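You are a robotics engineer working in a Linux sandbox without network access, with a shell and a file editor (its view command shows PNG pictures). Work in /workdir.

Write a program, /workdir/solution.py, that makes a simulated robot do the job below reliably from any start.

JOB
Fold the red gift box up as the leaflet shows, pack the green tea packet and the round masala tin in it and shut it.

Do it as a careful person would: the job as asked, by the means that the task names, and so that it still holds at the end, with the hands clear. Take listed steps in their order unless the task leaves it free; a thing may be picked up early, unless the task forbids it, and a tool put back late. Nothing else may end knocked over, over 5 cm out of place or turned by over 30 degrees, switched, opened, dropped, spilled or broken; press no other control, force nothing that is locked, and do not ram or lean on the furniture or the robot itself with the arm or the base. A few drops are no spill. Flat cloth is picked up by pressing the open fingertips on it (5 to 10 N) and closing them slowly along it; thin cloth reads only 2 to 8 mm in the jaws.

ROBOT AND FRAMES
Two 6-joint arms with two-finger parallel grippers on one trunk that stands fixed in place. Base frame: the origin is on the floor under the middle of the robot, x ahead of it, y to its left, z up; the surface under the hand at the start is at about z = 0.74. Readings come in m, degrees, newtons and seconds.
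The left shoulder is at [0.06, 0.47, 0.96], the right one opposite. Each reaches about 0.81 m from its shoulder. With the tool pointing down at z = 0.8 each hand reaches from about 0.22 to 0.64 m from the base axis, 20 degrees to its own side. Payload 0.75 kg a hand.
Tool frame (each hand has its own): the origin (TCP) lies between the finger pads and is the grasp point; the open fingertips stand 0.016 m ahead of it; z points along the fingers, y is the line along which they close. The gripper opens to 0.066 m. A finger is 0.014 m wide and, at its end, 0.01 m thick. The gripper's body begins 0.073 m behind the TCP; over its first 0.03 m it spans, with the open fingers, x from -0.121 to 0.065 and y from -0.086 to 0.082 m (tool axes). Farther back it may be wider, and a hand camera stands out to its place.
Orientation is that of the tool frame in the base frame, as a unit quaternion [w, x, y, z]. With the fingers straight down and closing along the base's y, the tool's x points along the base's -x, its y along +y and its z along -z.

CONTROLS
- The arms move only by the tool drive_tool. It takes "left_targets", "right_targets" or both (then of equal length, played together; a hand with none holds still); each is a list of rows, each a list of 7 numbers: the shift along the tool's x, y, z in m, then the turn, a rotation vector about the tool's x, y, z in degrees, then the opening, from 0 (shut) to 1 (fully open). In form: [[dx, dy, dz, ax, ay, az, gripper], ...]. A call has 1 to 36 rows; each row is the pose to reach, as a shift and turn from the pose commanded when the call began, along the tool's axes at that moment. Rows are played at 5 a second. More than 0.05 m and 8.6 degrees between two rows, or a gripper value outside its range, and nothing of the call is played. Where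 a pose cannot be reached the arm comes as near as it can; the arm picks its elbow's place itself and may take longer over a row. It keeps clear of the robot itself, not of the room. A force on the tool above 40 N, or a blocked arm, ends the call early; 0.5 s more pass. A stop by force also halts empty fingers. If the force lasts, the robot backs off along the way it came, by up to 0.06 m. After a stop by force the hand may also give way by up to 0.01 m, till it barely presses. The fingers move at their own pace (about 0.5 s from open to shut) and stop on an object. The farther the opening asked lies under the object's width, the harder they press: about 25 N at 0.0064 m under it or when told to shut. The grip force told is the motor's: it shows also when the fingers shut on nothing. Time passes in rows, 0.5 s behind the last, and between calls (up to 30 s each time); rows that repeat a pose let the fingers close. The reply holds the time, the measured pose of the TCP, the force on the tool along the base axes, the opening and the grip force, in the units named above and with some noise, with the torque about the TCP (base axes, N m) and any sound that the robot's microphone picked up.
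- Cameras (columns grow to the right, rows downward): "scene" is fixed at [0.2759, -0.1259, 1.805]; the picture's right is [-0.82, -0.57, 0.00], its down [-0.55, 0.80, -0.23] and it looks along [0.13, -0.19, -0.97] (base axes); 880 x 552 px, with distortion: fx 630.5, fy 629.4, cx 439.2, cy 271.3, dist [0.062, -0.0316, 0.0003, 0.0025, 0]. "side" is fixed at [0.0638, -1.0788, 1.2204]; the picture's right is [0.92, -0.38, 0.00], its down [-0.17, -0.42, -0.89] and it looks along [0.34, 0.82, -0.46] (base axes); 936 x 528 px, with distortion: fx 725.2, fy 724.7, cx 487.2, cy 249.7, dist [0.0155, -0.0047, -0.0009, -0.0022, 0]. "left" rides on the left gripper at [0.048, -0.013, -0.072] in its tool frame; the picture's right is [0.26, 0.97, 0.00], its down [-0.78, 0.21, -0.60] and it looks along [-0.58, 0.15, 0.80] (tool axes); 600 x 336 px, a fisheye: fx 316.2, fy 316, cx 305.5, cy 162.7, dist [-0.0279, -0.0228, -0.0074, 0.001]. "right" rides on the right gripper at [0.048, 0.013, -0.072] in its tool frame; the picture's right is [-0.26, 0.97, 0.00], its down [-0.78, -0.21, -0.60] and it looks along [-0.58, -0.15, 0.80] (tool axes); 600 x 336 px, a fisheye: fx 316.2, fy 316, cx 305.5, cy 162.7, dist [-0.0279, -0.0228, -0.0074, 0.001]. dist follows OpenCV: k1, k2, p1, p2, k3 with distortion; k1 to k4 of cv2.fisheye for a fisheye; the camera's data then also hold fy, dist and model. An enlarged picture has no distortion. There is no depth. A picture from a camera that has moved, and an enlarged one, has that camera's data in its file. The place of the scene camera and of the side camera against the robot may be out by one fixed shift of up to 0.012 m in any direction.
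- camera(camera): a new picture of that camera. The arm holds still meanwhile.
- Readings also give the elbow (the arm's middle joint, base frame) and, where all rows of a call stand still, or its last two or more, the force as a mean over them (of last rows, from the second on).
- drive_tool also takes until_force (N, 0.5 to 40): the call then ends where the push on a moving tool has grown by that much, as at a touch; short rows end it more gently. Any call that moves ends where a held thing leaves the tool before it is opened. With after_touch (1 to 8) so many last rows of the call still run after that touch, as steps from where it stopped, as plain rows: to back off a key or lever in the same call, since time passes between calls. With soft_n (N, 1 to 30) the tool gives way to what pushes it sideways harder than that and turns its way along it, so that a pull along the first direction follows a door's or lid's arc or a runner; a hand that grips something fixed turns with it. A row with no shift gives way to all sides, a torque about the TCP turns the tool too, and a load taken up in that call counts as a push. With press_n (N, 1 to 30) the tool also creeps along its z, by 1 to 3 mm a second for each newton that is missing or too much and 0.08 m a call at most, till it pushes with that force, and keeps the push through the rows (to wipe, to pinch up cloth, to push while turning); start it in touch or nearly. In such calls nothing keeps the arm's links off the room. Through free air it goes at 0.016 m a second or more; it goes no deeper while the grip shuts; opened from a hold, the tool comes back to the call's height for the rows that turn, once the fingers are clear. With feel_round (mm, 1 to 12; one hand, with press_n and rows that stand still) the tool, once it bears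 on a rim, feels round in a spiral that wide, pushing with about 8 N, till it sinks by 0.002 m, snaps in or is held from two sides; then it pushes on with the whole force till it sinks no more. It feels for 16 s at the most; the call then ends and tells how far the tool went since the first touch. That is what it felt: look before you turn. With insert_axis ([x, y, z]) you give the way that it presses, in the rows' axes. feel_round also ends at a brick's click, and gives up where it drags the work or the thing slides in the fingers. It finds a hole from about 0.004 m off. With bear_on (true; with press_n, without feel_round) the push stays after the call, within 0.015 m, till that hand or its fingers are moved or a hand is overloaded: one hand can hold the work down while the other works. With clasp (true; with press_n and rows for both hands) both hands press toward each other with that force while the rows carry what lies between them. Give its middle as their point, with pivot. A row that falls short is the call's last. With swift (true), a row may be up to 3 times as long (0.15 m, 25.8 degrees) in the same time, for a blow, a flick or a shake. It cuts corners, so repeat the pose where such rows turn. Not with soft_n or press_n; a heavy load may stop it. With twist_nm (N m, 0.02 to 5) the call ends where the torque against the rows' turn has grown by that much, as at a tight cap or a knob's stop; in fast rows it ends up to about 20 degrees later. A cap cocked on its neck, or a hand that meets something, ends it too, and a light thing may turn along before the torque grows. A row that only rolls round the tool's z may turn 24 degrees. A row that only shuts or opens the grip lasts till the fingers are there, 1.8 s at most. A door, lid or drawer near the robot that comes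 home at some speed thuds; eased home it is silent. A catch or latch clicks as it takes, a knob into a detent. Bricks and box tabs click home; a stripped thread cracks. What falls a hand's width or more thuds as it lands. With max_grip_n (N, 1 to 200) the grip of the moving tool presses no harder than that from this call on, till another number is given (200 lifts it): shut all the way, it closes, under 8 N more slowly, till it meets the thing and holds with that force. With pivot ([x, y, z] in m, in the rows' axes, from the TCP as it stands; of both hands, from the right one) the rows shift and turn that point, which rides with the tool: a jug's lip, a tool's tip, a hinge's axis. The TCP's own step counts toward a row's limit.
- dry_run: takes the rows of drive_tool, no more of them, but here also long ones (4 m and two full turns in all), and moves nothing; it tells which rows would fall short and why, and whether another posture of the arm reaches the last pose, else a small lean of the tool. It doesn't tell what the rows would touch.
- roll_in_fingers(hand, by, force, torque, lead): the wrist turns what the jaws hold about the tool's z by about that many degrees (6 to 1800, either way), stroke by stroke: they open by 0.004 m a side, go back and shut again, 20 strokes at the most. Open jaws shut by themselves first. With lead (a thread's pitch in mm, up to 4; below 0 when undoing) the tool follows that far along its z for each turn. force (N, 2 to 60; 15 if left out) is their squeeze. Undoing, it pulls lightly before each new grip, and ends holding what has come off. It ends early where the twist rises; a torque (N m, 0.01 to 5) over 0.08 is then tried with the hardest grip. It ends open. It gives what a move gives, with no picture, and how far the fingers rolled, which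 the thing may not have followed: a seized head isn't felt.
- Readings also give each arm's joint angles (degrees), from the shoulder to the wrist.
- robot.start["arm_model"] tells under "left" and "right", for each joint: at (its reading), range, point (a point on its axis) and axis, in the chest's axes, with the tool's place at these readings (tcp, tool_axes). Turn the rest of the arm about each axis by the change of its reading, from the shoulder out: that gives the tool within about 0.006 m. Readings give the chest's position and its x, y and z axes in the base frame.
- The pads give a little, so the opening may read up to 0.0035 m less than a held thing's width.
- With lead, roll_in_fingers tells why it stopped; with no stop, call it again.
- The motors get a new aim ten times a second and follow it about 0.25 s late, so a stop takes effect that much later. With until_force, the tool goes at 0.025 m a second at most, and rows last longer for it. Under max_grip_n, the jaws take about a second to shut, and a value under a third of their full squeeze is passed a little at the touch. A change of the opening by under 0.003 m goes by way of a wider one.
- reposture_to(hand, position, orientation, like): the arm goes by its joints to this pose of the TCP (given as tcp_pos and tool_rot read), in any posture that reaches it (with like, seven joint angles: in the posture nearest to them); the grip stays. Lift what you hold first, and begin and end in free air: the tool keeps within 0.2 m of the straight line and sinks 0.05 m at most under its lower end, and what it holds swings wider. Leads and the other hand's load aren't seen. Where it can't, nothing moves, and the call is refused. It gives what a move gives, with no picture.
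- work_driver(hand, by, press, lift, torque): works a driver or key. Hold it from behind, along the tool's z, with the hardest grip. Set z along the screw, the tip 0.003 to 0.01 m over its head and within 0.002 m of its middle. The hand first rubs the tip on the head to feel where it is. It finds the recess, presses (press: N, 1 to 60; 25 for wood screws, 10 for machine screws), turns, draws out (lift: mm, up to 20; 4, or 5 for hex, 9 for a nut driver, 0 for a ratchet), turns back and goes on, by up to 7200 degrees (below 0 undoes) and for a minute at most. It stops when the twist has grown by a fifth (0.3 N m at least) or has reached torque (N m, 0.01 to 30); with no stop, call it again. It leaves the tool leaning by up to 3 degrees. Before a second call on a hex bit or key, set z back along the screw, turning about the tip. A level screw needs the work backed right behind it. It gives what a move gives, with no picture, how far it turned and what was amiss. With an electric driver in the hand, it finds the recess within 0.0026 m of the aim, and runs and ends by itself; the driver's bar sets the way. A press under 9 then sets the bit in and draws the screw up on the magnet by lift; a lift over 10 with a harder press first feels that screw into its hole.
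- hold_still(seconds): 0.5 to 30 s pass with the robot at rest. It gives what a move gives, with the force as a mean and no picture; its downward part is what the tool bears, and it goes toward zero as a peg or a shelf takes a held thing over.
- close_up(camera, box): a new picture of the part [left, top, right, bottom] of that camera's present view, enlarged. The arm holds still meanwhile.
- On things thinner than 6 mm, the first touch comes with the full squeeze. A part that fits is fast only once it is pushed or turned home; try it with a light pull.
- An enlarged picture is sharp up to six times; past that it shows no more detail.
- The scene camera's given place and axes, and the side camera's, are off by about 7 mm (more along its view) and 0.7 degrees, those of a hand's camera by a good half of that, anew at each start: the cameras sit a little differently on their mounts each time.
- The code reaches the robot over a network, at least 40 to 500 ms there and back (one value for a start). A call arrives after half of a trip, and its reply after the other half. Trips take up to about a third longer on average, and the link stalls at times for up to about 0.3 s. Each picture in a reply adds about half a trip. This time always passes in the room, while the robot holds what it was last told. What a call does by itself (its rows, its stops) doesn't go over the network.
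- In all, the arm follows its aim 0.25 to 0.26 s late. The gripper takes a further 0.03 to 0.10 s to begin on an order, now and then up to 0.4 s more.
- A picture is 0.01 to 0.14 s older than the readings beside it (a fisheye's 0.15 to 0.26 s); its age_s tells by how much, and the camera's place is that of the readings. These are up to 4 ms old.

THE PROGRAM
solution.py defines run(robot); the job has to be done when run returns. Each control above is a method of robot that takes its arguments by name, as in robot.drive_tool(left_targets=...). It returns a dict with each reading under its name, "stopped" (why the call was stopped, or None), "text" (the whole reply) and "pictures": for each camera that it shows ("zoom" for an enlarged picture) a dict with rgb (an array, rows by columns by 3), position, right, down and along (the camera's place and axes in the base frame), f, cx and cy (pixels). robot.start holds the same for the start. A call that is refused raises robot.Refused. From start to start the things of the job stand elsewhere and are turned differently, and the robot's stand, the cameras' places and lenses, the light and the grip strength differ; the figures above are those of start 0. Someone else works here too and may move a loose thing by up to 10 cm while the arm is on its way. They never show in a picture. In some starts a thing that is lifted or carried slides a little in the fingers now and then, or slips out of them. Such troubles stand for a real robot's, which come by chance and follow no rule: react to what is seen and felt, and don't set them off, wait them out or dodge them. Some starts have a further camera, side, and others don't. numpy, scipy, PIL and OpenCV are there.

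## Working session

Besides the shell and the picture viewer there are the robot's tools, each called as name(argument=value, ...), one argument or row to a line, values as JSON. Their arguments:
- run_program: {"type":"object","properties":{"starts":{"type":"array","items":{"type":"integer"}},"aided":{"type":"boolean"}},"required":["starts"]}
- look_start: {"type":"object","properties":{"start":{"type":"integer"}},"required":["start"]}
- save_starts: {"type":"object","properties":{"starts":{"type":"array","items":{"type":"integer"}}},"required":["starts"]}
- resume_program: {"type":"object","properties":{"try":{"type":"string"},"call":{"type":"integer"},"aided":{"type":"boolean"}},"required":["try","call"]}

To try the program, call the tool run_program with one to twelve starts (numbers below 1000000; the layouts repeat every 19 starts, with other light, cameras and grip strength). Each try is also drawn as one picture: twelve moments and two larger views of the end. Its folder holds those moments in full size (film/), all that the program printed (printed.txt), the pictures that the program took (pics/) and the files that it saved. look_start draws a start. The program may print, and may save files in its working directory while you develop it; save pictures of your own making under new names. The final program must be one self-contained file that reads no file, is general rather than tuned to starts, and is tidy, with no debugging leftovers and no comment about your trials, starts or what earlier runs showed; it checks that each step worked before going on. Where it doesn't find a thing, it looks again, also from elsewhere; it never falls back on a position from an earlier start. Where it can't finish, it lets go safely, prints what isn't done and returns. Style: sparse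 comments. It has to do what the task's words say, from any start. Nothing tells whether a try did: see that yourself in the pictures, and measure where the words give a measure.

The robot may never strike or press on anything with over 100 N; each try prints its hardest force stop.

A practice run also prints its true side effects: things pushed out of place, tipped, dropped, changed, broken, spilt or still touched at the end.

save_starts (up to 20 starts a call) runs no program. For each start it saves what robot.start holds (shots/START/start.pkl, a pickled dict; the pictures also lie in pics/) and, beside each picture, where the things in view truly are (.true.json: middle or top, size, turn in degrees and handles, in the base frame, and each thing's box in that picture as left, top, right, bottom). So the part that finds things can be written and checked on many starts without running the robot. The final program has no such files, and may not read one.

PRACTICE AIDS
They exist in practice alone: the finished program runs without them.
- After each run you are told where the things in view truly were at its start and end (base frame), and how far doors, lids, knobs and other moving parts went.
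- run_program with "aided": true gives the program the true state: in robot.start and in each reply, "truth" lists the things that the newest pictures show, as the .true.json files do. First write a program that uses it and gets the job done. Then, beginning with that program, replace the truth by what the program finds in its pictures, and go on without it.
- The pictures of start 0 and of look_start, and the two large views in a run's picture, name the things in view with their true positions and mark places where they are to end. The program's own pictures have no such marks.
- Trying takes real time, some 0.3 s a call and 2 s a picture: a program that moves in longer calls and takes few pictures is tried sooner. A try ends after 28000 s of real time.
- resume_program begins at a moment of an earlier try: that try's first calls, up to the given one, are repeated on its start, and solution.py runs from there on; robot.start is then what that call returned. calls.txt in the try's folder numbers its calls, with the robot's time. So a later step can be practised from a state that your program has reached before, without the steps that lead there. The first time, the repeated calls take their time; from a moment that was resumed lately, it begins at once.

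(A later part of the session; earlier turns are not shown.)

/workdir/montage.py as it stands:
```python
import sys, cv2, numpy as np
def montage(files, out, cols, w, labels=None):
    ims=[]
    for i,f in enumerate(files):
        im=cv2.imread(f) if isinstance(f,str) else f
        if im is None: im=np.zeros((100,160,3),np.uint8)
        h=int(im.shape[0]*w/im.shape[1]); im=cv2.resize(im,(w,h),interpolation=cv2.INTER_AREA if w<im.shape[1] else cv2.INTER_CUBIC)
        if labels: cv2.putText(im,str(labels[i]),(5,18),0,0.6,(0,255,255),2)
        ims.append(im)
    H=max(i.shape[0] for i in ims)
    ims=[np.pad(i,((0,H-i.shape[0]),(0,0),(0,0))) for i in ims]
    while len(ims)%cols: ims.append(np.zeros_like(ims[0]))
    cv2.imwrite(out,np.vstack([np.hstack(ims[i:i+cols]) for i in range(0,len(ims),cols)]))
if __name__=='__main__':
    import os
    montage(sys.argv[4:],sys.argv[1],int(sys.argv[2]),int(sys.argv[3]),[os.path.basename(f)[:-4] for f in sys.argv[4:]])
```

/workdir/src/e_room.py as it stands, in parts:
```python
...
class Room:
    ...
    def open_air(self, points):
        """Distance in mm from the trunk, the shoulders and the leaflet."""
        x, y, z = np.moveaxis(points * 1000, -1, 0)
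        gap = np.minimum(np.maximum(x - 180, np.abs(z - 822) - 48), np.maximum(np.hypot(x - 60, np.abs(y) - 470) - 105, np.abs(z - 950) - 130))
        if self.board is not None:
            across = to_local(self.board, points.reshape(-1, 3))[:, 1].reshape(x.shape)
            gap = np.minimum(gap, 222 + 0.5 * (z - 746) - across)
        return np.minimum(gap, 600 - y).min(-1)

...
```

```bash
cd /workdir; cat t10.py
```

```text
from loc import *
def mkroom(n):
    st=load(n); T=truth(n); T2=truth(n%19+19*(n<19)); T={**T2,**T}
    r=Room({h:Arm(st,h) for h in HANDS}); r.board=tat(T['grey work board']); r.things={k:tat(T[k]) for k in THINGS}
    return r,tat(T['red gift box'])
UP={'front':86,'back':85}
def ears(s): return {('front ear',s):88,('back ear',s):88,('inner',s):18}
def side(s): return {**ears(s),('outer',s):90,('rim',s):90,('inner',s):90}
if __name__=='__main__':
 for n in map(int,sys.argv[1:]):
    r,at=mkroom(n); print('LAYOUT',n,at)
    def stage(tag,ang,teams,near=None):
        global at
        t0=time.time(); s=''
        try:
            for k in range(3):
                h=flat_handles() if ang.get('back',0)<20 else wall_handles(87)
                team,sl=plan_station(r,at,ang,teams,h,near)
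                if sl is None: break
                at=sl[2][-1].copy(); s+=' [%s %s turn %.0f]'%(sl[0][0],sl[1][0].round(),sl[2][-1][2]-sl[2][0][2])
            print('  ',tag,team,at,'m %.0f'%team_margin(r,teams[team or 0],at[None],ang)[0],s,'%.0fs'%(time.time()-t0))
        except Trouble as e: print('  ',tag,'FAIL',e)
    stage('p1',{},[[('right',[f.path() for f in front_flaps()])]],(.38,-.135,-95))
    stage('front',{'front':34},[[('right',[front_wall_path(x,g,34) for x in (40,-40) for g in (1,-1)])]],(.35,-.15,-104))
    stage('back',{'front':86},[[('right',[f.path() for f in ear_flaps(s)]),('right',[back_wall_path(s,0,32)])] for s in (1,-1)],(.35,-.15,-104))
    E=lambda s: [('right',[inner_flap(s).path()]),('right',[back_ear_path(s)]),('right',[front_ear_path(s)])]
    Rl=lambda s: [('right',[raise_side_path(s,0,17)]),('right',[roll_side_path(s)])]
    stage('ears+',UP,[E(1)+[('left',[pin_path(-1)])]],(.36,-.145,-103))
    stage('side-',{**UP,**ears(1)},[E(-1)+Rl(-1)+[('left',[pin_path(1)])]],(.39,-.14,85))
    stage('roll+',{**UP,**ears(1),**side(-1)},[Rl(1)+[('left',[clamp_path(-1)])]],(.37,-.14,-98))
    A={**UP,**side(1),**side(-1)}; r.things={}
    W=lambda s: [[(h,[wing_path(s)]),(o,[clamp_path(-s)])] for h,o in (HANDS,HANDS[::-1])]
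    stage('wing-',A,W(-1)); stage('wing+',A,W(1))
    stage('shut',A,[[(h,[tuck_path(g) for g in (1,-1)]),(h,[shut_path(g) for g in (1,-1)])] for h in HANDS[1:]],(.41,-.14,-88))
```

```bash
cd /workdir; sed -i 's/np.maximum(x - 180, np.abs(z - 822) - 48)/np.maximum(x - 172, np.abs(z - 805) - 25)/' src/e_room.py
(OMP_NUM_THREADS=1 timeout 550 python3 t10.py 16 4 6 15 > v/a.txt 2>&1 & OMP_NUM_THREADS=1 timeout 550 python3 t10.py 11 10 7 0 > v/b.txt 2>&1; wait); cat v/a.txt v/b.txt | sed 's/  */ /g'
```

```text
LAYOUT 16 [ 0.384 -0.132 -90. ]
 p1 0 [ 0.384 -0.132 -90. ] m 4 1s
 front 0 [ 0.39 -0.14 -120. ] m 14 [r [ 0. 40. 2.] turn -30] 3s
 back 0 [ 0.33 -0.16 -105. ] m 8 [r [ 0. 40. 2.] turn 15] 2s
 ears+ 0 [ 0.405 -0.1 -112.5 ] m 10 [r [ 28. -58. 38.] turn -8] 4s
 side- 0 [ 0.39 -0.14 -285. ] m 9 [r [ 28. -58. 38.] turn -172] 4s
 roll+ 0 [ 0.42 -0.16 -405. ] m 7 [r [ 28. -58. 38.] turn -120] 4s
 wing- 0 [ 0.42 -0.16 -405. ] m 8 2s
 wing+ 1 [ 0.45 -0.18 -435. ] m 9 [r [ 28. -58. 38.] turn -30] 2s
 shut 0 [ 0.45 -0.18 -435. ] m 7 1s
LAYOUT 4 [ 0.424 -0.071 -139. ]
 p1 0 [ 0.39 -0.14 -97.5 ] m 9 [r [ 0. 40. 2.] turn 42] 3s
 front 0 [ 0.39 -0.14 -120. ] m 14 [r [ 0. 40. 2.] turn -22] 3s
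 back 0 [ 0.33 -0.16 -105. ] m 8 [r [ 0. 40. 2.] turn 15] 3s
 ears+ 0 [ 0.405 -0.1 -112.5 ] m 10 [r [ 28. -58. 38.] turn -8] 3s
 side- 0 [ 0.39 -0.14 -285. ] m 9 [r [ 28. -58. 38.] turn -172] 3s
 roll+ 0 [ 0.42 -0.16 -405. ] m 7 [r [ 28. -58. 38.] turn -120] 3s
 wing- 0 [ 0.42 -0.16 -405. ] m 8 1s
 wing+ 1 [ 0.45 -0.18 -435. ] m 9 [r [ 28. -58. 38.] turn -30] 2s
 shut 0 [ 0.45 -0.18 -435. ] m 8 1s
LAYOUT 6 [ 0.413 -0.12 21. ]
 p1 0 [ 0.345 -0.14 -112.5 ] m 10 [r [ 0. 40. 2.] turn -134] 2s
 front 0 [ 0.36 -0.14 -127.5 ] m 10 [r [ 0. 40. 2.] turn -15] 3s
 back 0 [ 0.33 -0.16 -105. ] m 8 [r [ 0. 40. 2.] turn 22] 3s
 ears+ 0 [ 0.405 -0.1 -112.5 ] m 10 [r [ 28. -58. 38.] turn -8] 4s
 side- 0 [ 0.39 -0.14 -285. ] m 9 [r [ 28. -58. 38.] turn -172] 3s
 roll+ 0 [ 0.42 -0.16 -405. ] m 7 [r [ 28. -58. 38.] turn -120] 3s
 wing- 0 [ 0.42 -0.16 -405. ] m 8 1s
 wing+ 1 [ 0.42 -0.16 -442.5 ] m 12 [r [ 28. -58. 38.] turn -38] 2s
 shut 0 [ 0.42 -0.16 -442.5 ] m 18 1s
LAYOUT 15 [ 0.458 -0.163 153. ]
 p1 0 [ 0.39 -0.14 262.5 ] m 9 [r [ 0. 40. 2.] turn 110] 2s
 front 0 [ 0.39 -0.14 240. ] m 14 [r [ 0. 40. 2.] turn -22] 3s
 back 0 [ 0.345 -0.18 255. ] m 9 [r [ 0. 40. 2.] turn 15] 3s
 ears+ 0 [ 0.405 -0.1 247.5 ] m 10 [r [ 28. -58. 38.] turn -8] 3s
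 side- 0 [ 0.39 -0.14 75. ] m 9 [r [ 28. -58. 38.] turn -172] 4s
 roll+ 0 [ 0.42 -0.16 -45. ] m 7 [r [ 28. -58. 38.] turn -120] 3s
 wing- 0 [ 0.42 -0.16 -45. ] m 8 1s
 wing+ 1 [ 0.45 -0.18 -75. ] m 9 [r [ 28. -58. 38.] turn -30] 2s
 shut 0 [ 0.45 -0.18 -75. ] m 7 1s
LAYOUT 11 [ 0.348 -0.203 -70. ]
 p1 0 [ 0.348 -0.203 -70. ] m 10 1s
 front 0 [ 0.36 -0.16 -127.5 ] m 10 [r [ 0. 40. 2.] turn -58] 3s
 back 0 [ 0.33 -0.16 -105. ] m 8 [r [ 0. 40. 2.] turn 22] 3s
 ears+ 0 [ 0.375 -0.12 -105. ] m 4 [r [ 28. -58. 38.] turn 0] 9s
 side- 0 [ 0.39 -0.14 -285. ] m 9 [r [ 28. -58. 38.] turn -180] 4s
 roll+ 0 [ 0.39 -0.14 -397.5 ] m 7 [r [ 28. -58. 38.] turn -112] 4s
 wing- 0 [ 0.39 -0.14 -397.5 ] m 19 1s
 wing+ 1 [ 0.405 -0.14 -442.5 ] m 10 [r [ 28. -58. 38.] turn -45] 2s
 shut 0 [ 0.405 -0.14 -442.5 ] m 17 1s
LAYOUT 10 [ 0.303 -0.187 -158. ]
 p1 0 [ 0.375 -0.16 -90. ] m 17 [r [ 0. 150. 2.] turn 68] 2s
 front 0 [ 0.405 -0.14 -75. ] m 9 [r [ 0. 40. 2.] turn 15] 2s
 back 0 [ 0.3 -0.14 -97.5 ] m 9 [r [ 0. 40. 2.] turn -22] 3s
 ears+ 0 [ 0.33 -0.1 -97.5 ] m 2 [r [ 28. -58. 38.] turn 0] 5s
 side- 0 [ 0.375 -0.18 82.5 ] m 8 [r [ 28. -58. 38.] turn 180] 3s
 roll+ 0 [ 0.375 -0.1 -37.5 ] m 5 [r [ 28. -58. 38.] turn -120] 12s
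 wing- 0 [ 0.375 -0.1 -37.5 ] m 19 1s
 wing+ 1 [ 0.375 -0.08 -82.5 ] m 10 [r [ 28. -58. 38.] turn -45] 2s
 shut 0 [ 0.405 -0.14 -90. ] m 20 [r [ 28. -58. 38.] turn -8] 2s
LAYOUT 7 [ 0.388 -0.01 -141. ]
 p1 0 [ 0.388 -0.01 -141. ] m 14 1s
 front 0 [ 0.36 -0.14 -127.5 ] m 10 [r [ 0. 40. 2.] turn 14] 3s
 back 0 [ 0.33 -0.16 -105. ] m 8 [r [ 0. 40. 2.] turn 22] 3s
 ears+ 0 [ 0.405 -0.1 -112.5 ] m 10 [r [ 28. -58. 38.] turn -8] 3s
 side- 0 [ 0.39 -0.14 -285. ] m 9 [r [ 28. -58. 38.] turn -172] 3s
 roll+ 0 [ 0.39 -0.14 -397.5 ] m 7 [r [ 28. -58. 38.] turn -112] 4s
 wing- 0 [ 0.39 -0.14 -397.5 ] m 19 1s
 wing+ 1 [ 0.405 -0.14 -442.5 ] m 10 [r [ 28. -58. 38.] turn -45] 2s
 shut 0 [ 0.405 -0.14 -442.5 ] m 17 1s
LAYOUT 0 [ 0.369 -0.361 130. ]
 p1 0 [ 0.36 -0.3 262.5 ] m 9 [r [ 0. 40. 2.] turn 132] 1s
 front 0 [ 0.315 -0.26 217.5 ] m 9 [r [ 0. 40. 2.] turn -45] 2s
 back 0 [ 0.27 -0.3 277.5 ] m 11 [r [ 0. 40. 2.] turn 60] 3s
 ears+ FAIL there is no place on the board where the hands reach the box
 side- FAIL the box can't be slid to a place where the hands reach it
 roll+ FAIL the box can't be slid to a place where the hands reach it
 wing- FAIL the box can't be slid to a place where the hands reach it
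 wing+ FAIL the box can't be slid to a place where the hands reach it
 shut FAIL the box can't be slid to a place where the hands reach it
```

```bash
cd /workdir; sed 's/r,at=mkroom(n); print/r,at=mkroom(n); r.things={}; print/' t10.py > t10b.py
(OMP_NUM_THREADS=1 timeout 550 python3 t10b.py 0 > v/a.txt 2>&1 & OMP_NUM_THREADS=1 timeout 550 python3 t10b.py 13 > v/b.txt 2>&1; wait); cat v/a.txt v/b.txt | sed 's/  */ /g'; python3 montage.py v/m.png 2 700 shots/0/pics/*scene.png shots/13/pics/*scene.png shots/10/pics/*scene.png shots/15/pics/*scene.png
```

```text
LAYOUT 0 [ 0.369 -0.361 130. ]
 p1 0 [ 0.405 -0.16 262.5 ] m 14 [r [ 0. 40. 2.] turn 132] 2s
 front 0 [ 0.405 -0.16 262.5 ] m 4 1s
 back 0 [ 0.36 -0.18 247.5 ] m 8 [r [ 0. 40. 2.] turn -15] 2s
 ears+ 0 [ 0.405 -0.14 247.5 ] m 3 [r [ 28. -58. 38.] turn 0] 6s
 side- 0 [ 0.39 -0.16 75. ] m 10 [r [ 28. -58. 38.] turn -172] 3s
 roll+ 0 [ 0.42 -0.16 -45. ] m 7 [r [ 28. -58. 38.] turn -120] 8s
 wing- 0 [ 0.42 -0.16 -45. ] m 8 1s
 wing+ 1 [ 0.42 -0.16 -82.5 ] m 12 [r [ 28. -58. 38.] turn -38] 2s
 shut 0 [ 0.42 -0.16 -82.5 ] m 18 1s
LAYOUT 13 [ 0.417 -0.319 160. ]
 p1 0 [ 0.405 -0.16 262.5 ] m 14 [r [ 0. 40. 2.] turn 102] 2s
 front 0 [ 0.405 -0.16 262.5 ] m 4 1s
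 back 0 [ 0.36 -0.18 247.5 ] m 8 [r [ 0. 40. 2.] turn -15] 2s
 ears+ 0 [ 0.405 -0.14 247.5 ] m 3 [r [ 28. -58. 38.] turn 0] 5s
 side- 0 [ 0.39 -0.16 75. ] m 10 [r [ 28. -58. 38.] turn -172] 3s
 roll+ 0 [ 0.42 -0.16 -45. ] m 7 [r [ 28. -58. 38.] turn -120] 8s
 wing- 0 [ 0.42 -0.16 -45. ] m 8 1s
 wing+ 1 [ 0.42 -0.16 -82.5 ] m 12 [r [ 28. -58. 38.] turn -38] 2s
 shut 0 [ 0.42 -0.16 -82.5 ] m 18 1s
```

View /workdir/v/m.png

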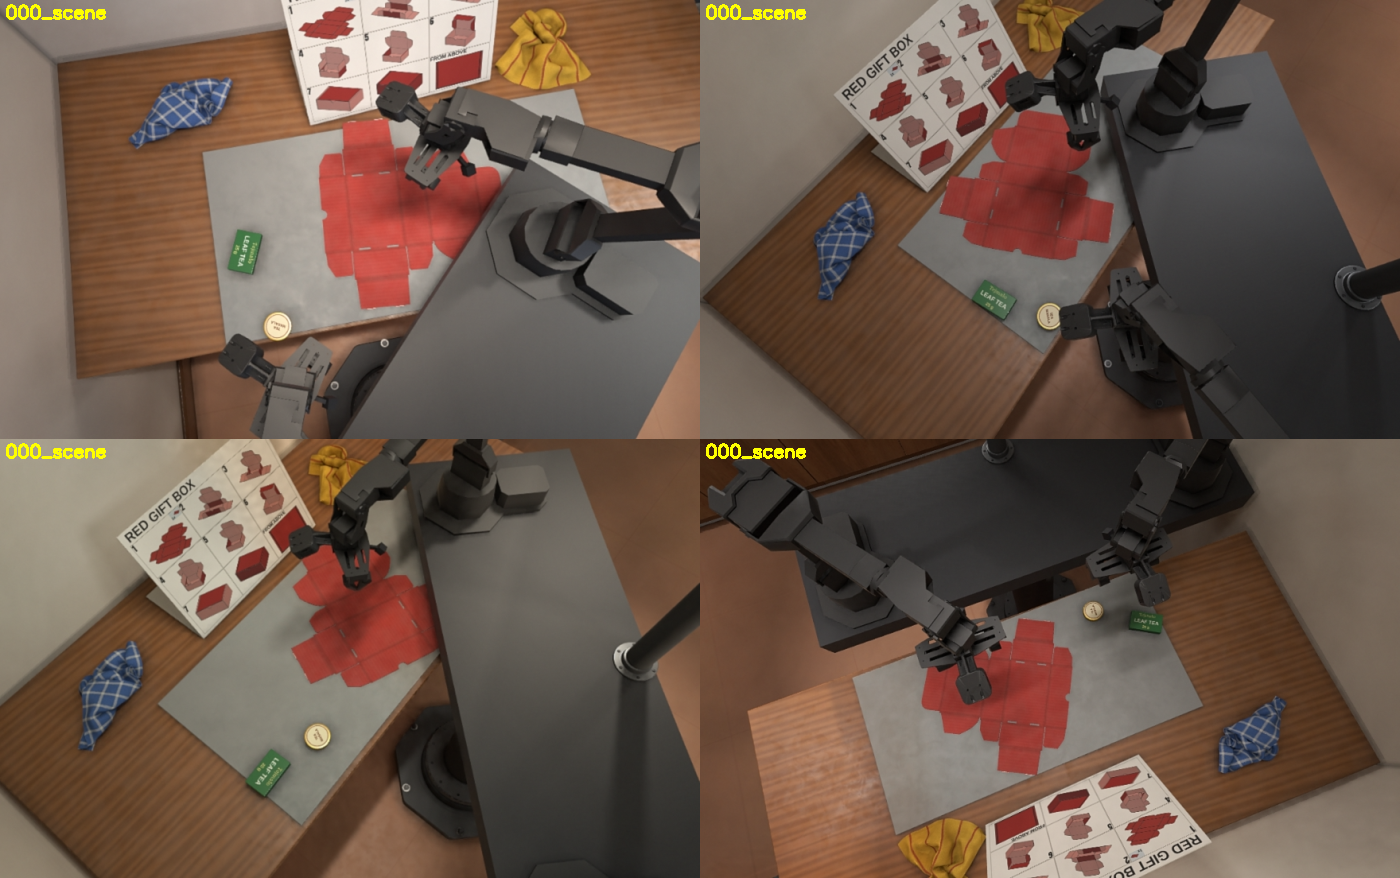

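```bash
cd /workdir; for f in e25 e26 e36 e39 e40 e41 e43 e44; do echo "#### $f"; cut -c1-330 $f.py; done
```

```text
#### e25
def run(robot):
    d=Dev(robot,('right',)); b=d.b; a=d.r
    d.look('0',(0,-20,20),.3)
    F=lambda f,g=0,N=3,lam=None,r=35: front(40,r,f,g,N,lam=lam,off=max(g/2-1,0))
    for top in (143,147,151):
        g=2+22*sind(top-139)+1.5
        go(d,[F(f,0,2) for f in range(int(d.ang('front wall')),137,5)]+[F(137,g)]+[F(top,g,4,139)]*3,step=.003); d.sh(top)
        b.take(robot.hold_still(seconds=5)); d.sh('held')
        go(d,[F(137,g,1)]+[F(f,0,1) for f in range(132,84,-5)]); d.sh('back')
        go(d,[front(40,35,86,g,0) for g in (10,25,30,30,30)]); d.sh('free'); d.look('rest',(0,-20,20),.3)
        go(d,[front(40,35,86,g,0) for g in (15,0,0,0)]); d.upd()
#### e26
def run(robot):
    d=Dev(robot,('right',)); b=d.b; a=d.r; n='right back ear'
    go(d,[front(40,35,86,g,0) for g in (10,25,40,40)]+[front(40,80,86,40,0)]); d.look('0',(0,0,60),.3,cam='scene')
    for phi1 in (30,70,70):
        p1(d,V(83.3,79,2),X,-Y,52,d.ang(n),phi1,N=24 if d.ang(n)<4 else 14,high=.88)
        if d.ang(n)>26: break
    d.look('ear',(100,80,20),.15); e0=d.ang(n)
    H=V(83.3,56,1); gam=30
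    def hold(phi,eps,g,back=0,N=0):
        t=V(0,cosd(phi),sind(phi)); m=V(0,-sind(phi),cosd(phi)); e=cosd(eps)*X+sind(eps)*m
        z=-(cosd(gam)*e+sind(gam)*t)
        return (H+33*t+29*e-back*z,aimed(z,-t),g,N)
    def ent(g,back,off):
        R=hold(0,56,0)[1]; return (H+39*Y+40*V(cosd(e0),0,sind(e0))+(10-back)*R[:,2]+off*V(-sind(56),0,cosd(56)),R,g,0)
    travel(d,ent(28,40,5),flip=True,high=.9); b.settle('right',tol=.0015); go(d,[ent(28,0,5)],step=.012); d.sh('entry')
    go(d,[ent(20,0,2),ent(12,0,1),ent(0,0,1),ent(0,0,2),ent(0,0,3)]); d.sh('shut')
    go(d,[hold(0,56,0,N=2),hold(0,56,0,N=2)],step=.004); d.sh('56')
    go(d,[hold(0,56,6),hold(0,56,6),hold(0,56,0),hold(0,56,0),hold(0,56,0)]); d.sh('56')
    for ph,ep in ((15,52),(30,45),(60,25),(80,5),(95,-5),(115,-12),(134,-20),(142,-26),(146,-28)):
        go(d,[hold(ph,ep,0,N=1 if ph<140 else 4)],turn=5); d.sh('%d %d'%(ph,ep))
    d.look('',(50,50,60),.3)
    b.take(robot.hold_still(seconds=6)); d.sh('held')
    go(d,[hold(134,-20,0),hold(115,-12,0),hold(95,-5,0),hold(86,0,0),hold(86,0,20),hold(86,0,36),hold(86,0,36,back=50)]); d.sh('free'); d.look('end',(50,50,60),.3)
    b.repose('left',d.l.aim); pin(d,(-115,0,2),X); d.look('pinned',(0,0,60),.3)
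#### e36
def run(robot):
    d=Dev(robot,('right',)); b=d.b; a=d.r; s=-1
    d.look('0',(0,0,40),.3)
    e0=17
    P=lambda o,bend,g=0,**k: rollpose(s,o,bend,g,h=12,**k)
    p,R,g,_=P(0,e0); p[2]=3
    def T(x,z,lean,N=0):
        w=V(-s*sind(lean),0,-cosd(lean)); return (V(s*x,-12,z),aimed(w,Y),0,N*w)
    C=lambda x,z,lean=35: T(x+10*cosd(lean),z-10*sind(lean),lean)
    travel(d,(p+V(s*10,0,40),R,g,0),high=.8); go(d,[(p+V(s*10,0,8),R,g,0)]); b.settle('right'); go(d,[(p+V(s*8,0,0),R,g,0),(p,R,g,0)],step=.003); d.look('at edge',(0,0,40),.3)
    go(d,[(p+V(-3*s,0,0),R,g,0),P(5,30),P(10,34),P(20,38),P(32,40),P(48,42)],step=.006); d.sh('48 42')
    go(d,[P(62,42),P(75,42)],step=.008); d.sh('75 42')
    b.take(robot.hold_still(seconds=2))
    go(d,[P(60,38),P(40,34),C(175,70,15),C(165,30),C(150,18)],step=.015); d.sh('rest'); d.look('',(0,0,40),.3)
    for w in (C(132,20),C(128,25),C(121,35),C(111,43),C(99,48),C(87,50),C(86,58),C(85,66),C(82,71),C(79,69),T(86.5,62.5,35,6),T(84.5,61.5,20,10),T(83,60,0,14),T(83,60,0,14),T(82,63,0),T(72,66,0),T(58,69,0)):
        go(d,[w],step=.006); d.sh(str(w[0].round()))
    F=lambda x,z,bx=None,N=0: (V(s*(x+(50 if bx is None else bx-x)/2),-12,z),R,50 if bx is None else bx-x,N)
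    for w in ((56,69,100),(50,58,98),(48,45,94),(52,35,89),(60,26,88),(72,22,87)):
        go(d,[F(*w)],step=.006); d.sh(str(w))
    Q=lambda z,g,N=0: (V(s*(83.6-max(g-7,0)/2),-12,z),R,g,N)
    go(d,[Q(22,12),Q(22,7)]+[Q(22,0)]*5,limit=15); d.sh('shut')
    for N in (5,10,15,20,25,30):
        if 'click' in b.reply['text']: break
        go(d,[Q(21,0,N)]*2,step=.002); d.sh('down %d'%N)
    go(d,[Q(22,0,0)]+[(V(s*83.6,-12,22),R,g,0) for g in (12,24,24)]+[(V(s*83.6,-12,80),R,24,0)],limit=200); d.look('end',(0,0,40),.3)
#### e39
def run(robot):
    d=Dev(robot,('right',)); b=d.b; a=d.r; s=-1
    repin(d,N=16)
    d.look('0',(0,0,40),.3)
    def I(x,z,lean,g,N=0):
        w=V(-s*sind(lean),0,-cosd(lean)); return (V(s*(x+g/2*cosd(lean)),-12,z-g/2*sind(lean)),aimed(w,Y),g,N)
    O=lambda x,z,lean,ox=88.5: I(x,z,lean,(ox-x)/cosd(lean))
    go(d,[I(100,100,10,30),I(112,100,28,66)],step=.012); d.sh('rest')
    go(d,[I(110,80,28,66),I(102,68,28,66),I(82,69,28,66),I(62,67,28,66),O(62,66,28,102),O(58,65,28,93),O(52,63,28)],step=.006); d.sh('28')
    for w in (O(48,50,14),O(50,35,0),O(53,22,0,88),O(58,14,0,88),O(64,11,0,87),O(68,11,0,87)):
        go(d,[w],step=.006); d.sh(str(w[0].round()))
    R=aimed(-Z,Y)
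    Q=lambda z,g,N=0: (V(s*(83.6-max(g-7,0)/2),-12,z),R,g,N)
    go(d,[Q(11,14),Q(11,10),Q(11,7)]+[Q(11,0)]*5,limit=22); d.sh('shut')
    for N in (5,10,15,20,25,30):
        if 'click' in b.heard: break
        go(d,[Q(11,0,N)]*2,step=.002); d.sh('down %d'%N)
    go(d,[Q(11,0,0)]+[(V(s*83.6,-12,12),R,g,0) for g in (12,24,24)]+[(V(s*83.6,-12,80),R,24,0)],limit=200); d.look('end',(0,0,40),.3)
#### e40
def run(robot):
    d=Dev(robot,('right',)); b=d.b; a=d.r; s=-1
    d.look('0',(0,0,40),.3)
    R=aimed(-Z,Y); T=lambda z,N=0: (V(s*83.6,-5,z),R,0,N)
    go(d,[T(80),T(66)]); b.settle('right'); go(d,[T(60)],step=.003)
    for N in (6,12,18,24):
        go(d,[T(60,N)]*2); d.sh('rim %d'%N)
    go(d,[T(60),T(90)],step=.01); d.look('pressed',(0,0,40),.3)
    W=lambda w,g=50,**k: wingpose(s,w,g,60,**k)
    travel(d,W(-20,back=40),high=1.0); b.settle('right',tol=.0015); go(d,[W(-20)],step=.015); d.look('behind',(s*60,40,130),.12)
    for ws in ((0,15,30),(45,60),(75,90),(100,110)):
        go(d,[W(w) for w in ws],step=.008); d.sh(ws[-1])
    d.look('110',(s*60,40,130),.12)
    go(d,[W(122,yA=66),W(135,yA=60)],step=.008); d.sh(135)
    go(d,[W(146,yA=57),W(158,yA=57),W(158,yA=57)],step=.008); d.sh(158)
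    b.take(robot.hold_still(seconds=5)); d.sh('held'); d.look('158',(s*60,40,130),.12)
    go(d,[W(135,yA=60),W(110),W(90),W(75),W(75,back=50)],step=.012); d.sh('free'); d.look('end',(s*60,40,130),.12); d.look('end',(0,0,80),.3)
#### e41
def run(robot):
    d=Dev(robot); b=d.b; a=d.r; s=-1
    R=aimed(-Z,Y); G=lambda z,g,N=0: (V(s*83.6,-12,z),R,g,N)
    p,L=d.l.goal(); b.move(left=[(p+V(0,.03,.06),L)])
    go(d,[G(30,g) for g in (0,12,24,24)]+[G(85,24)],limit=200)
    d.look('0',(0,0,40),.3)
    if d.T['']['tilt']>5: return
    W=lambda w,g=50,**k: wingpose(s,w,g,60,z=112,**k)
    travel(d,W(-20,back=40),high=1.0)
    holdfront(d,1); d.look('held',(0,0,80),.3)
    b.settle('right',tol=.0015); go(d,[W(-20)],step=.015); d.look('behind',(s*60,40,130),.12)
    for ws in ((0,15,30),(45,60),(75,90),(100,110)):
        go(d,[W(w) for w in ws],step=.008); d.sh(ws[-1])
    go(d,[W(122,yA=66),W(135,yA=60)],step=.008); d.sh(135)
    go(d,[W(146,yA=57),W(158,yA=57),W(158,yA=57)],step=.008); d.sh(158)
    b.take(robot.hold_still(seconds=5)); d.sh('held'); d.look('158',(0,40,130),.12,cam='scene')
    go(d,[W(135,yA=60),W(110),W(90),W(75),W(75,back=50)],step=.012); d.sh('free'); d.look('end',(s*60,40,130),.12); d.look('end',(0,0,80),.3)
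#### e43
def run(robot):
    d=Dev(robot,('right',)); b=d.b; a=d.r; s=-1
    b.take(robot.drive_tool(left_targets=[[0,0,0,0,0,0,g] for g in (.2,.45,.45,.45)])); d.l.sync(); d.l.grip=.03
    b.repose('left',d.l.nearest(d.l.pose()[0]+V(0,0,.07),d.l.pose()[1],d.l.q)[0])
    p,L=d.l.goal(); b.move(left=[(p+V(-.05,.2,.08),L)])
    d.look('0',(0,0,40),.3)
    R=aimed(-Z,Y); G=lambda z,g,N=0: (V(s*83.6,-26,z),R,g,N)
    travel(d,G(80,26),high=1.0); b.settle('right',tol=.0015); go(d,[G(30,26),G(30,8),G(30,0),G(30,0),G(30,0),G(30,0)],limit=15); d.sh('grip')
    slide(d,(.41,-.14),272,G(30,0),lift=3); d.sh('turned')
    go(d,[G(30,g) for g in (0,12,26,26)]+[G(85,26)],limit=200); d.look('1',(0,0,60),.3,cam='scene')
    s=1
    W=lambda w,g=50,**k: wingpose(s,w,g,60,z=112,**k)
    travel(d,W(-20,back=40),high=1.03)
    holdfront(d,-1); d.look('held',(0,0,80),.3)
    b.settle('right',tol=.0015); go(d,[W(-20)],step=.015)
    go(d,[W(w) for w in range(0,111,11)]+[W(122,yA=66),W(135,yA=60),W(146,yA=57),W(158,yA=57),W(158,yA=57)],step=.008); d.sh(158)
    b.take(robot.hold_still(seconds=5))
    go(d,[W(135,yA=60),W(110),W(90),W(75),W(75,back=50)],step=.012); d.sh('free')
    letfront(d); p,L=d.l.goal(); b.move(left=[(p+V(0,.15,.05),L)]); d.look('end',(0,40,130),.15,cam='scene')
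    T=lambda th,g,**k: tuckpinch(th,g,sx=1,**k)
    travel(d,T(0,30,back=45),high=1.03); b.settle('right',tol=.002); go(d,[T(0,30)],step=.015); d.look('round',(0,40,150),.2)
    go(d,[T(0,g) for g in (15,0,0,0)]+[T(0,0,N=4)]); d.sh('shut')
    for ths in ((10,20,30),(40,50,60),(70,80,88)):
        go(d,[T(t,0,N=4) for t in ths]); d.sh(ths[-1])
    d.look('bent',(0,40,130),.2); b.take(robot.hold_still(seconds=4))
    go(d,[T(t,0,N=2) for t in (78,68,58,48)]+[T(48,g) for g in (8,20,26)]+[T(48,26,back=45)]); d.look('tuck',(0,40,130),.2)
#### e44
def run(robot):
    d=Dev(robot); b=d.b; a=d.r
    d.look('0',(0,20,110),.25)
    P=lambda lid,th,**k: vgrip(lid,th,sx=1,**k)
    travel(d,P(0,47,r=40,gap=12,back=35),high=1.0); b.settle('right',tol=.0015)
    go(d,[P(0,47,r=40,gap=12,back=5)],step=.012)
    go(d,[P(0,th,r=r,gap=gap) for th,r,gap in ((60,37,12),(75,34,12),(90,32,12),(100,31,10))],step=.005); b.settle('right',tol=.0015); d.sh(100)
    def A(lid,lean,g,ra):
        c,al=lidframe(lid); w=-dirn(al-lean); m=dirn(al-lean+90)
        return (c-ra*dirn(al)+dirn(al-90)+m*g/2,aimed(w,X),g,0)
    go(d,[A(*w) for w in ((0,0,31,10),(10,7,31,14),(20,14,31,18))],step=.01); d.sh('loose')
    go(d,[A(*w) for w in ((26,15,27.5,21),(32,16,24,24),(38,17,24,25))],step=.015); d.sh('tight')
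    go(d,[A(*w) for w in ((48,19,24,26),(58,21,24,27),(70,23,24,28))],step=.015); d.sh('in')
    go(d,[A(*w) for w in ((72,38,28,27),(74,56,42,26),(76,76,62,25),(83,83,62,25),(90,90,62,25))],step=.012); d.sh('shut')
    p,R,g,_=A(90,90,62,25)
    go(d,[(p,R,g,5)]*2); d.sh('press'); d.look('',(0,0,70),.2); b.take(robot.hold_still(seconds=4))
    go(d,[(p,R,g,0),(p+60*Z,R,g,0)],step=.01); d.sh('up'); b.take(robot.hold_still(seconds=20)); d.look('end',(0,0,60),.2)
```

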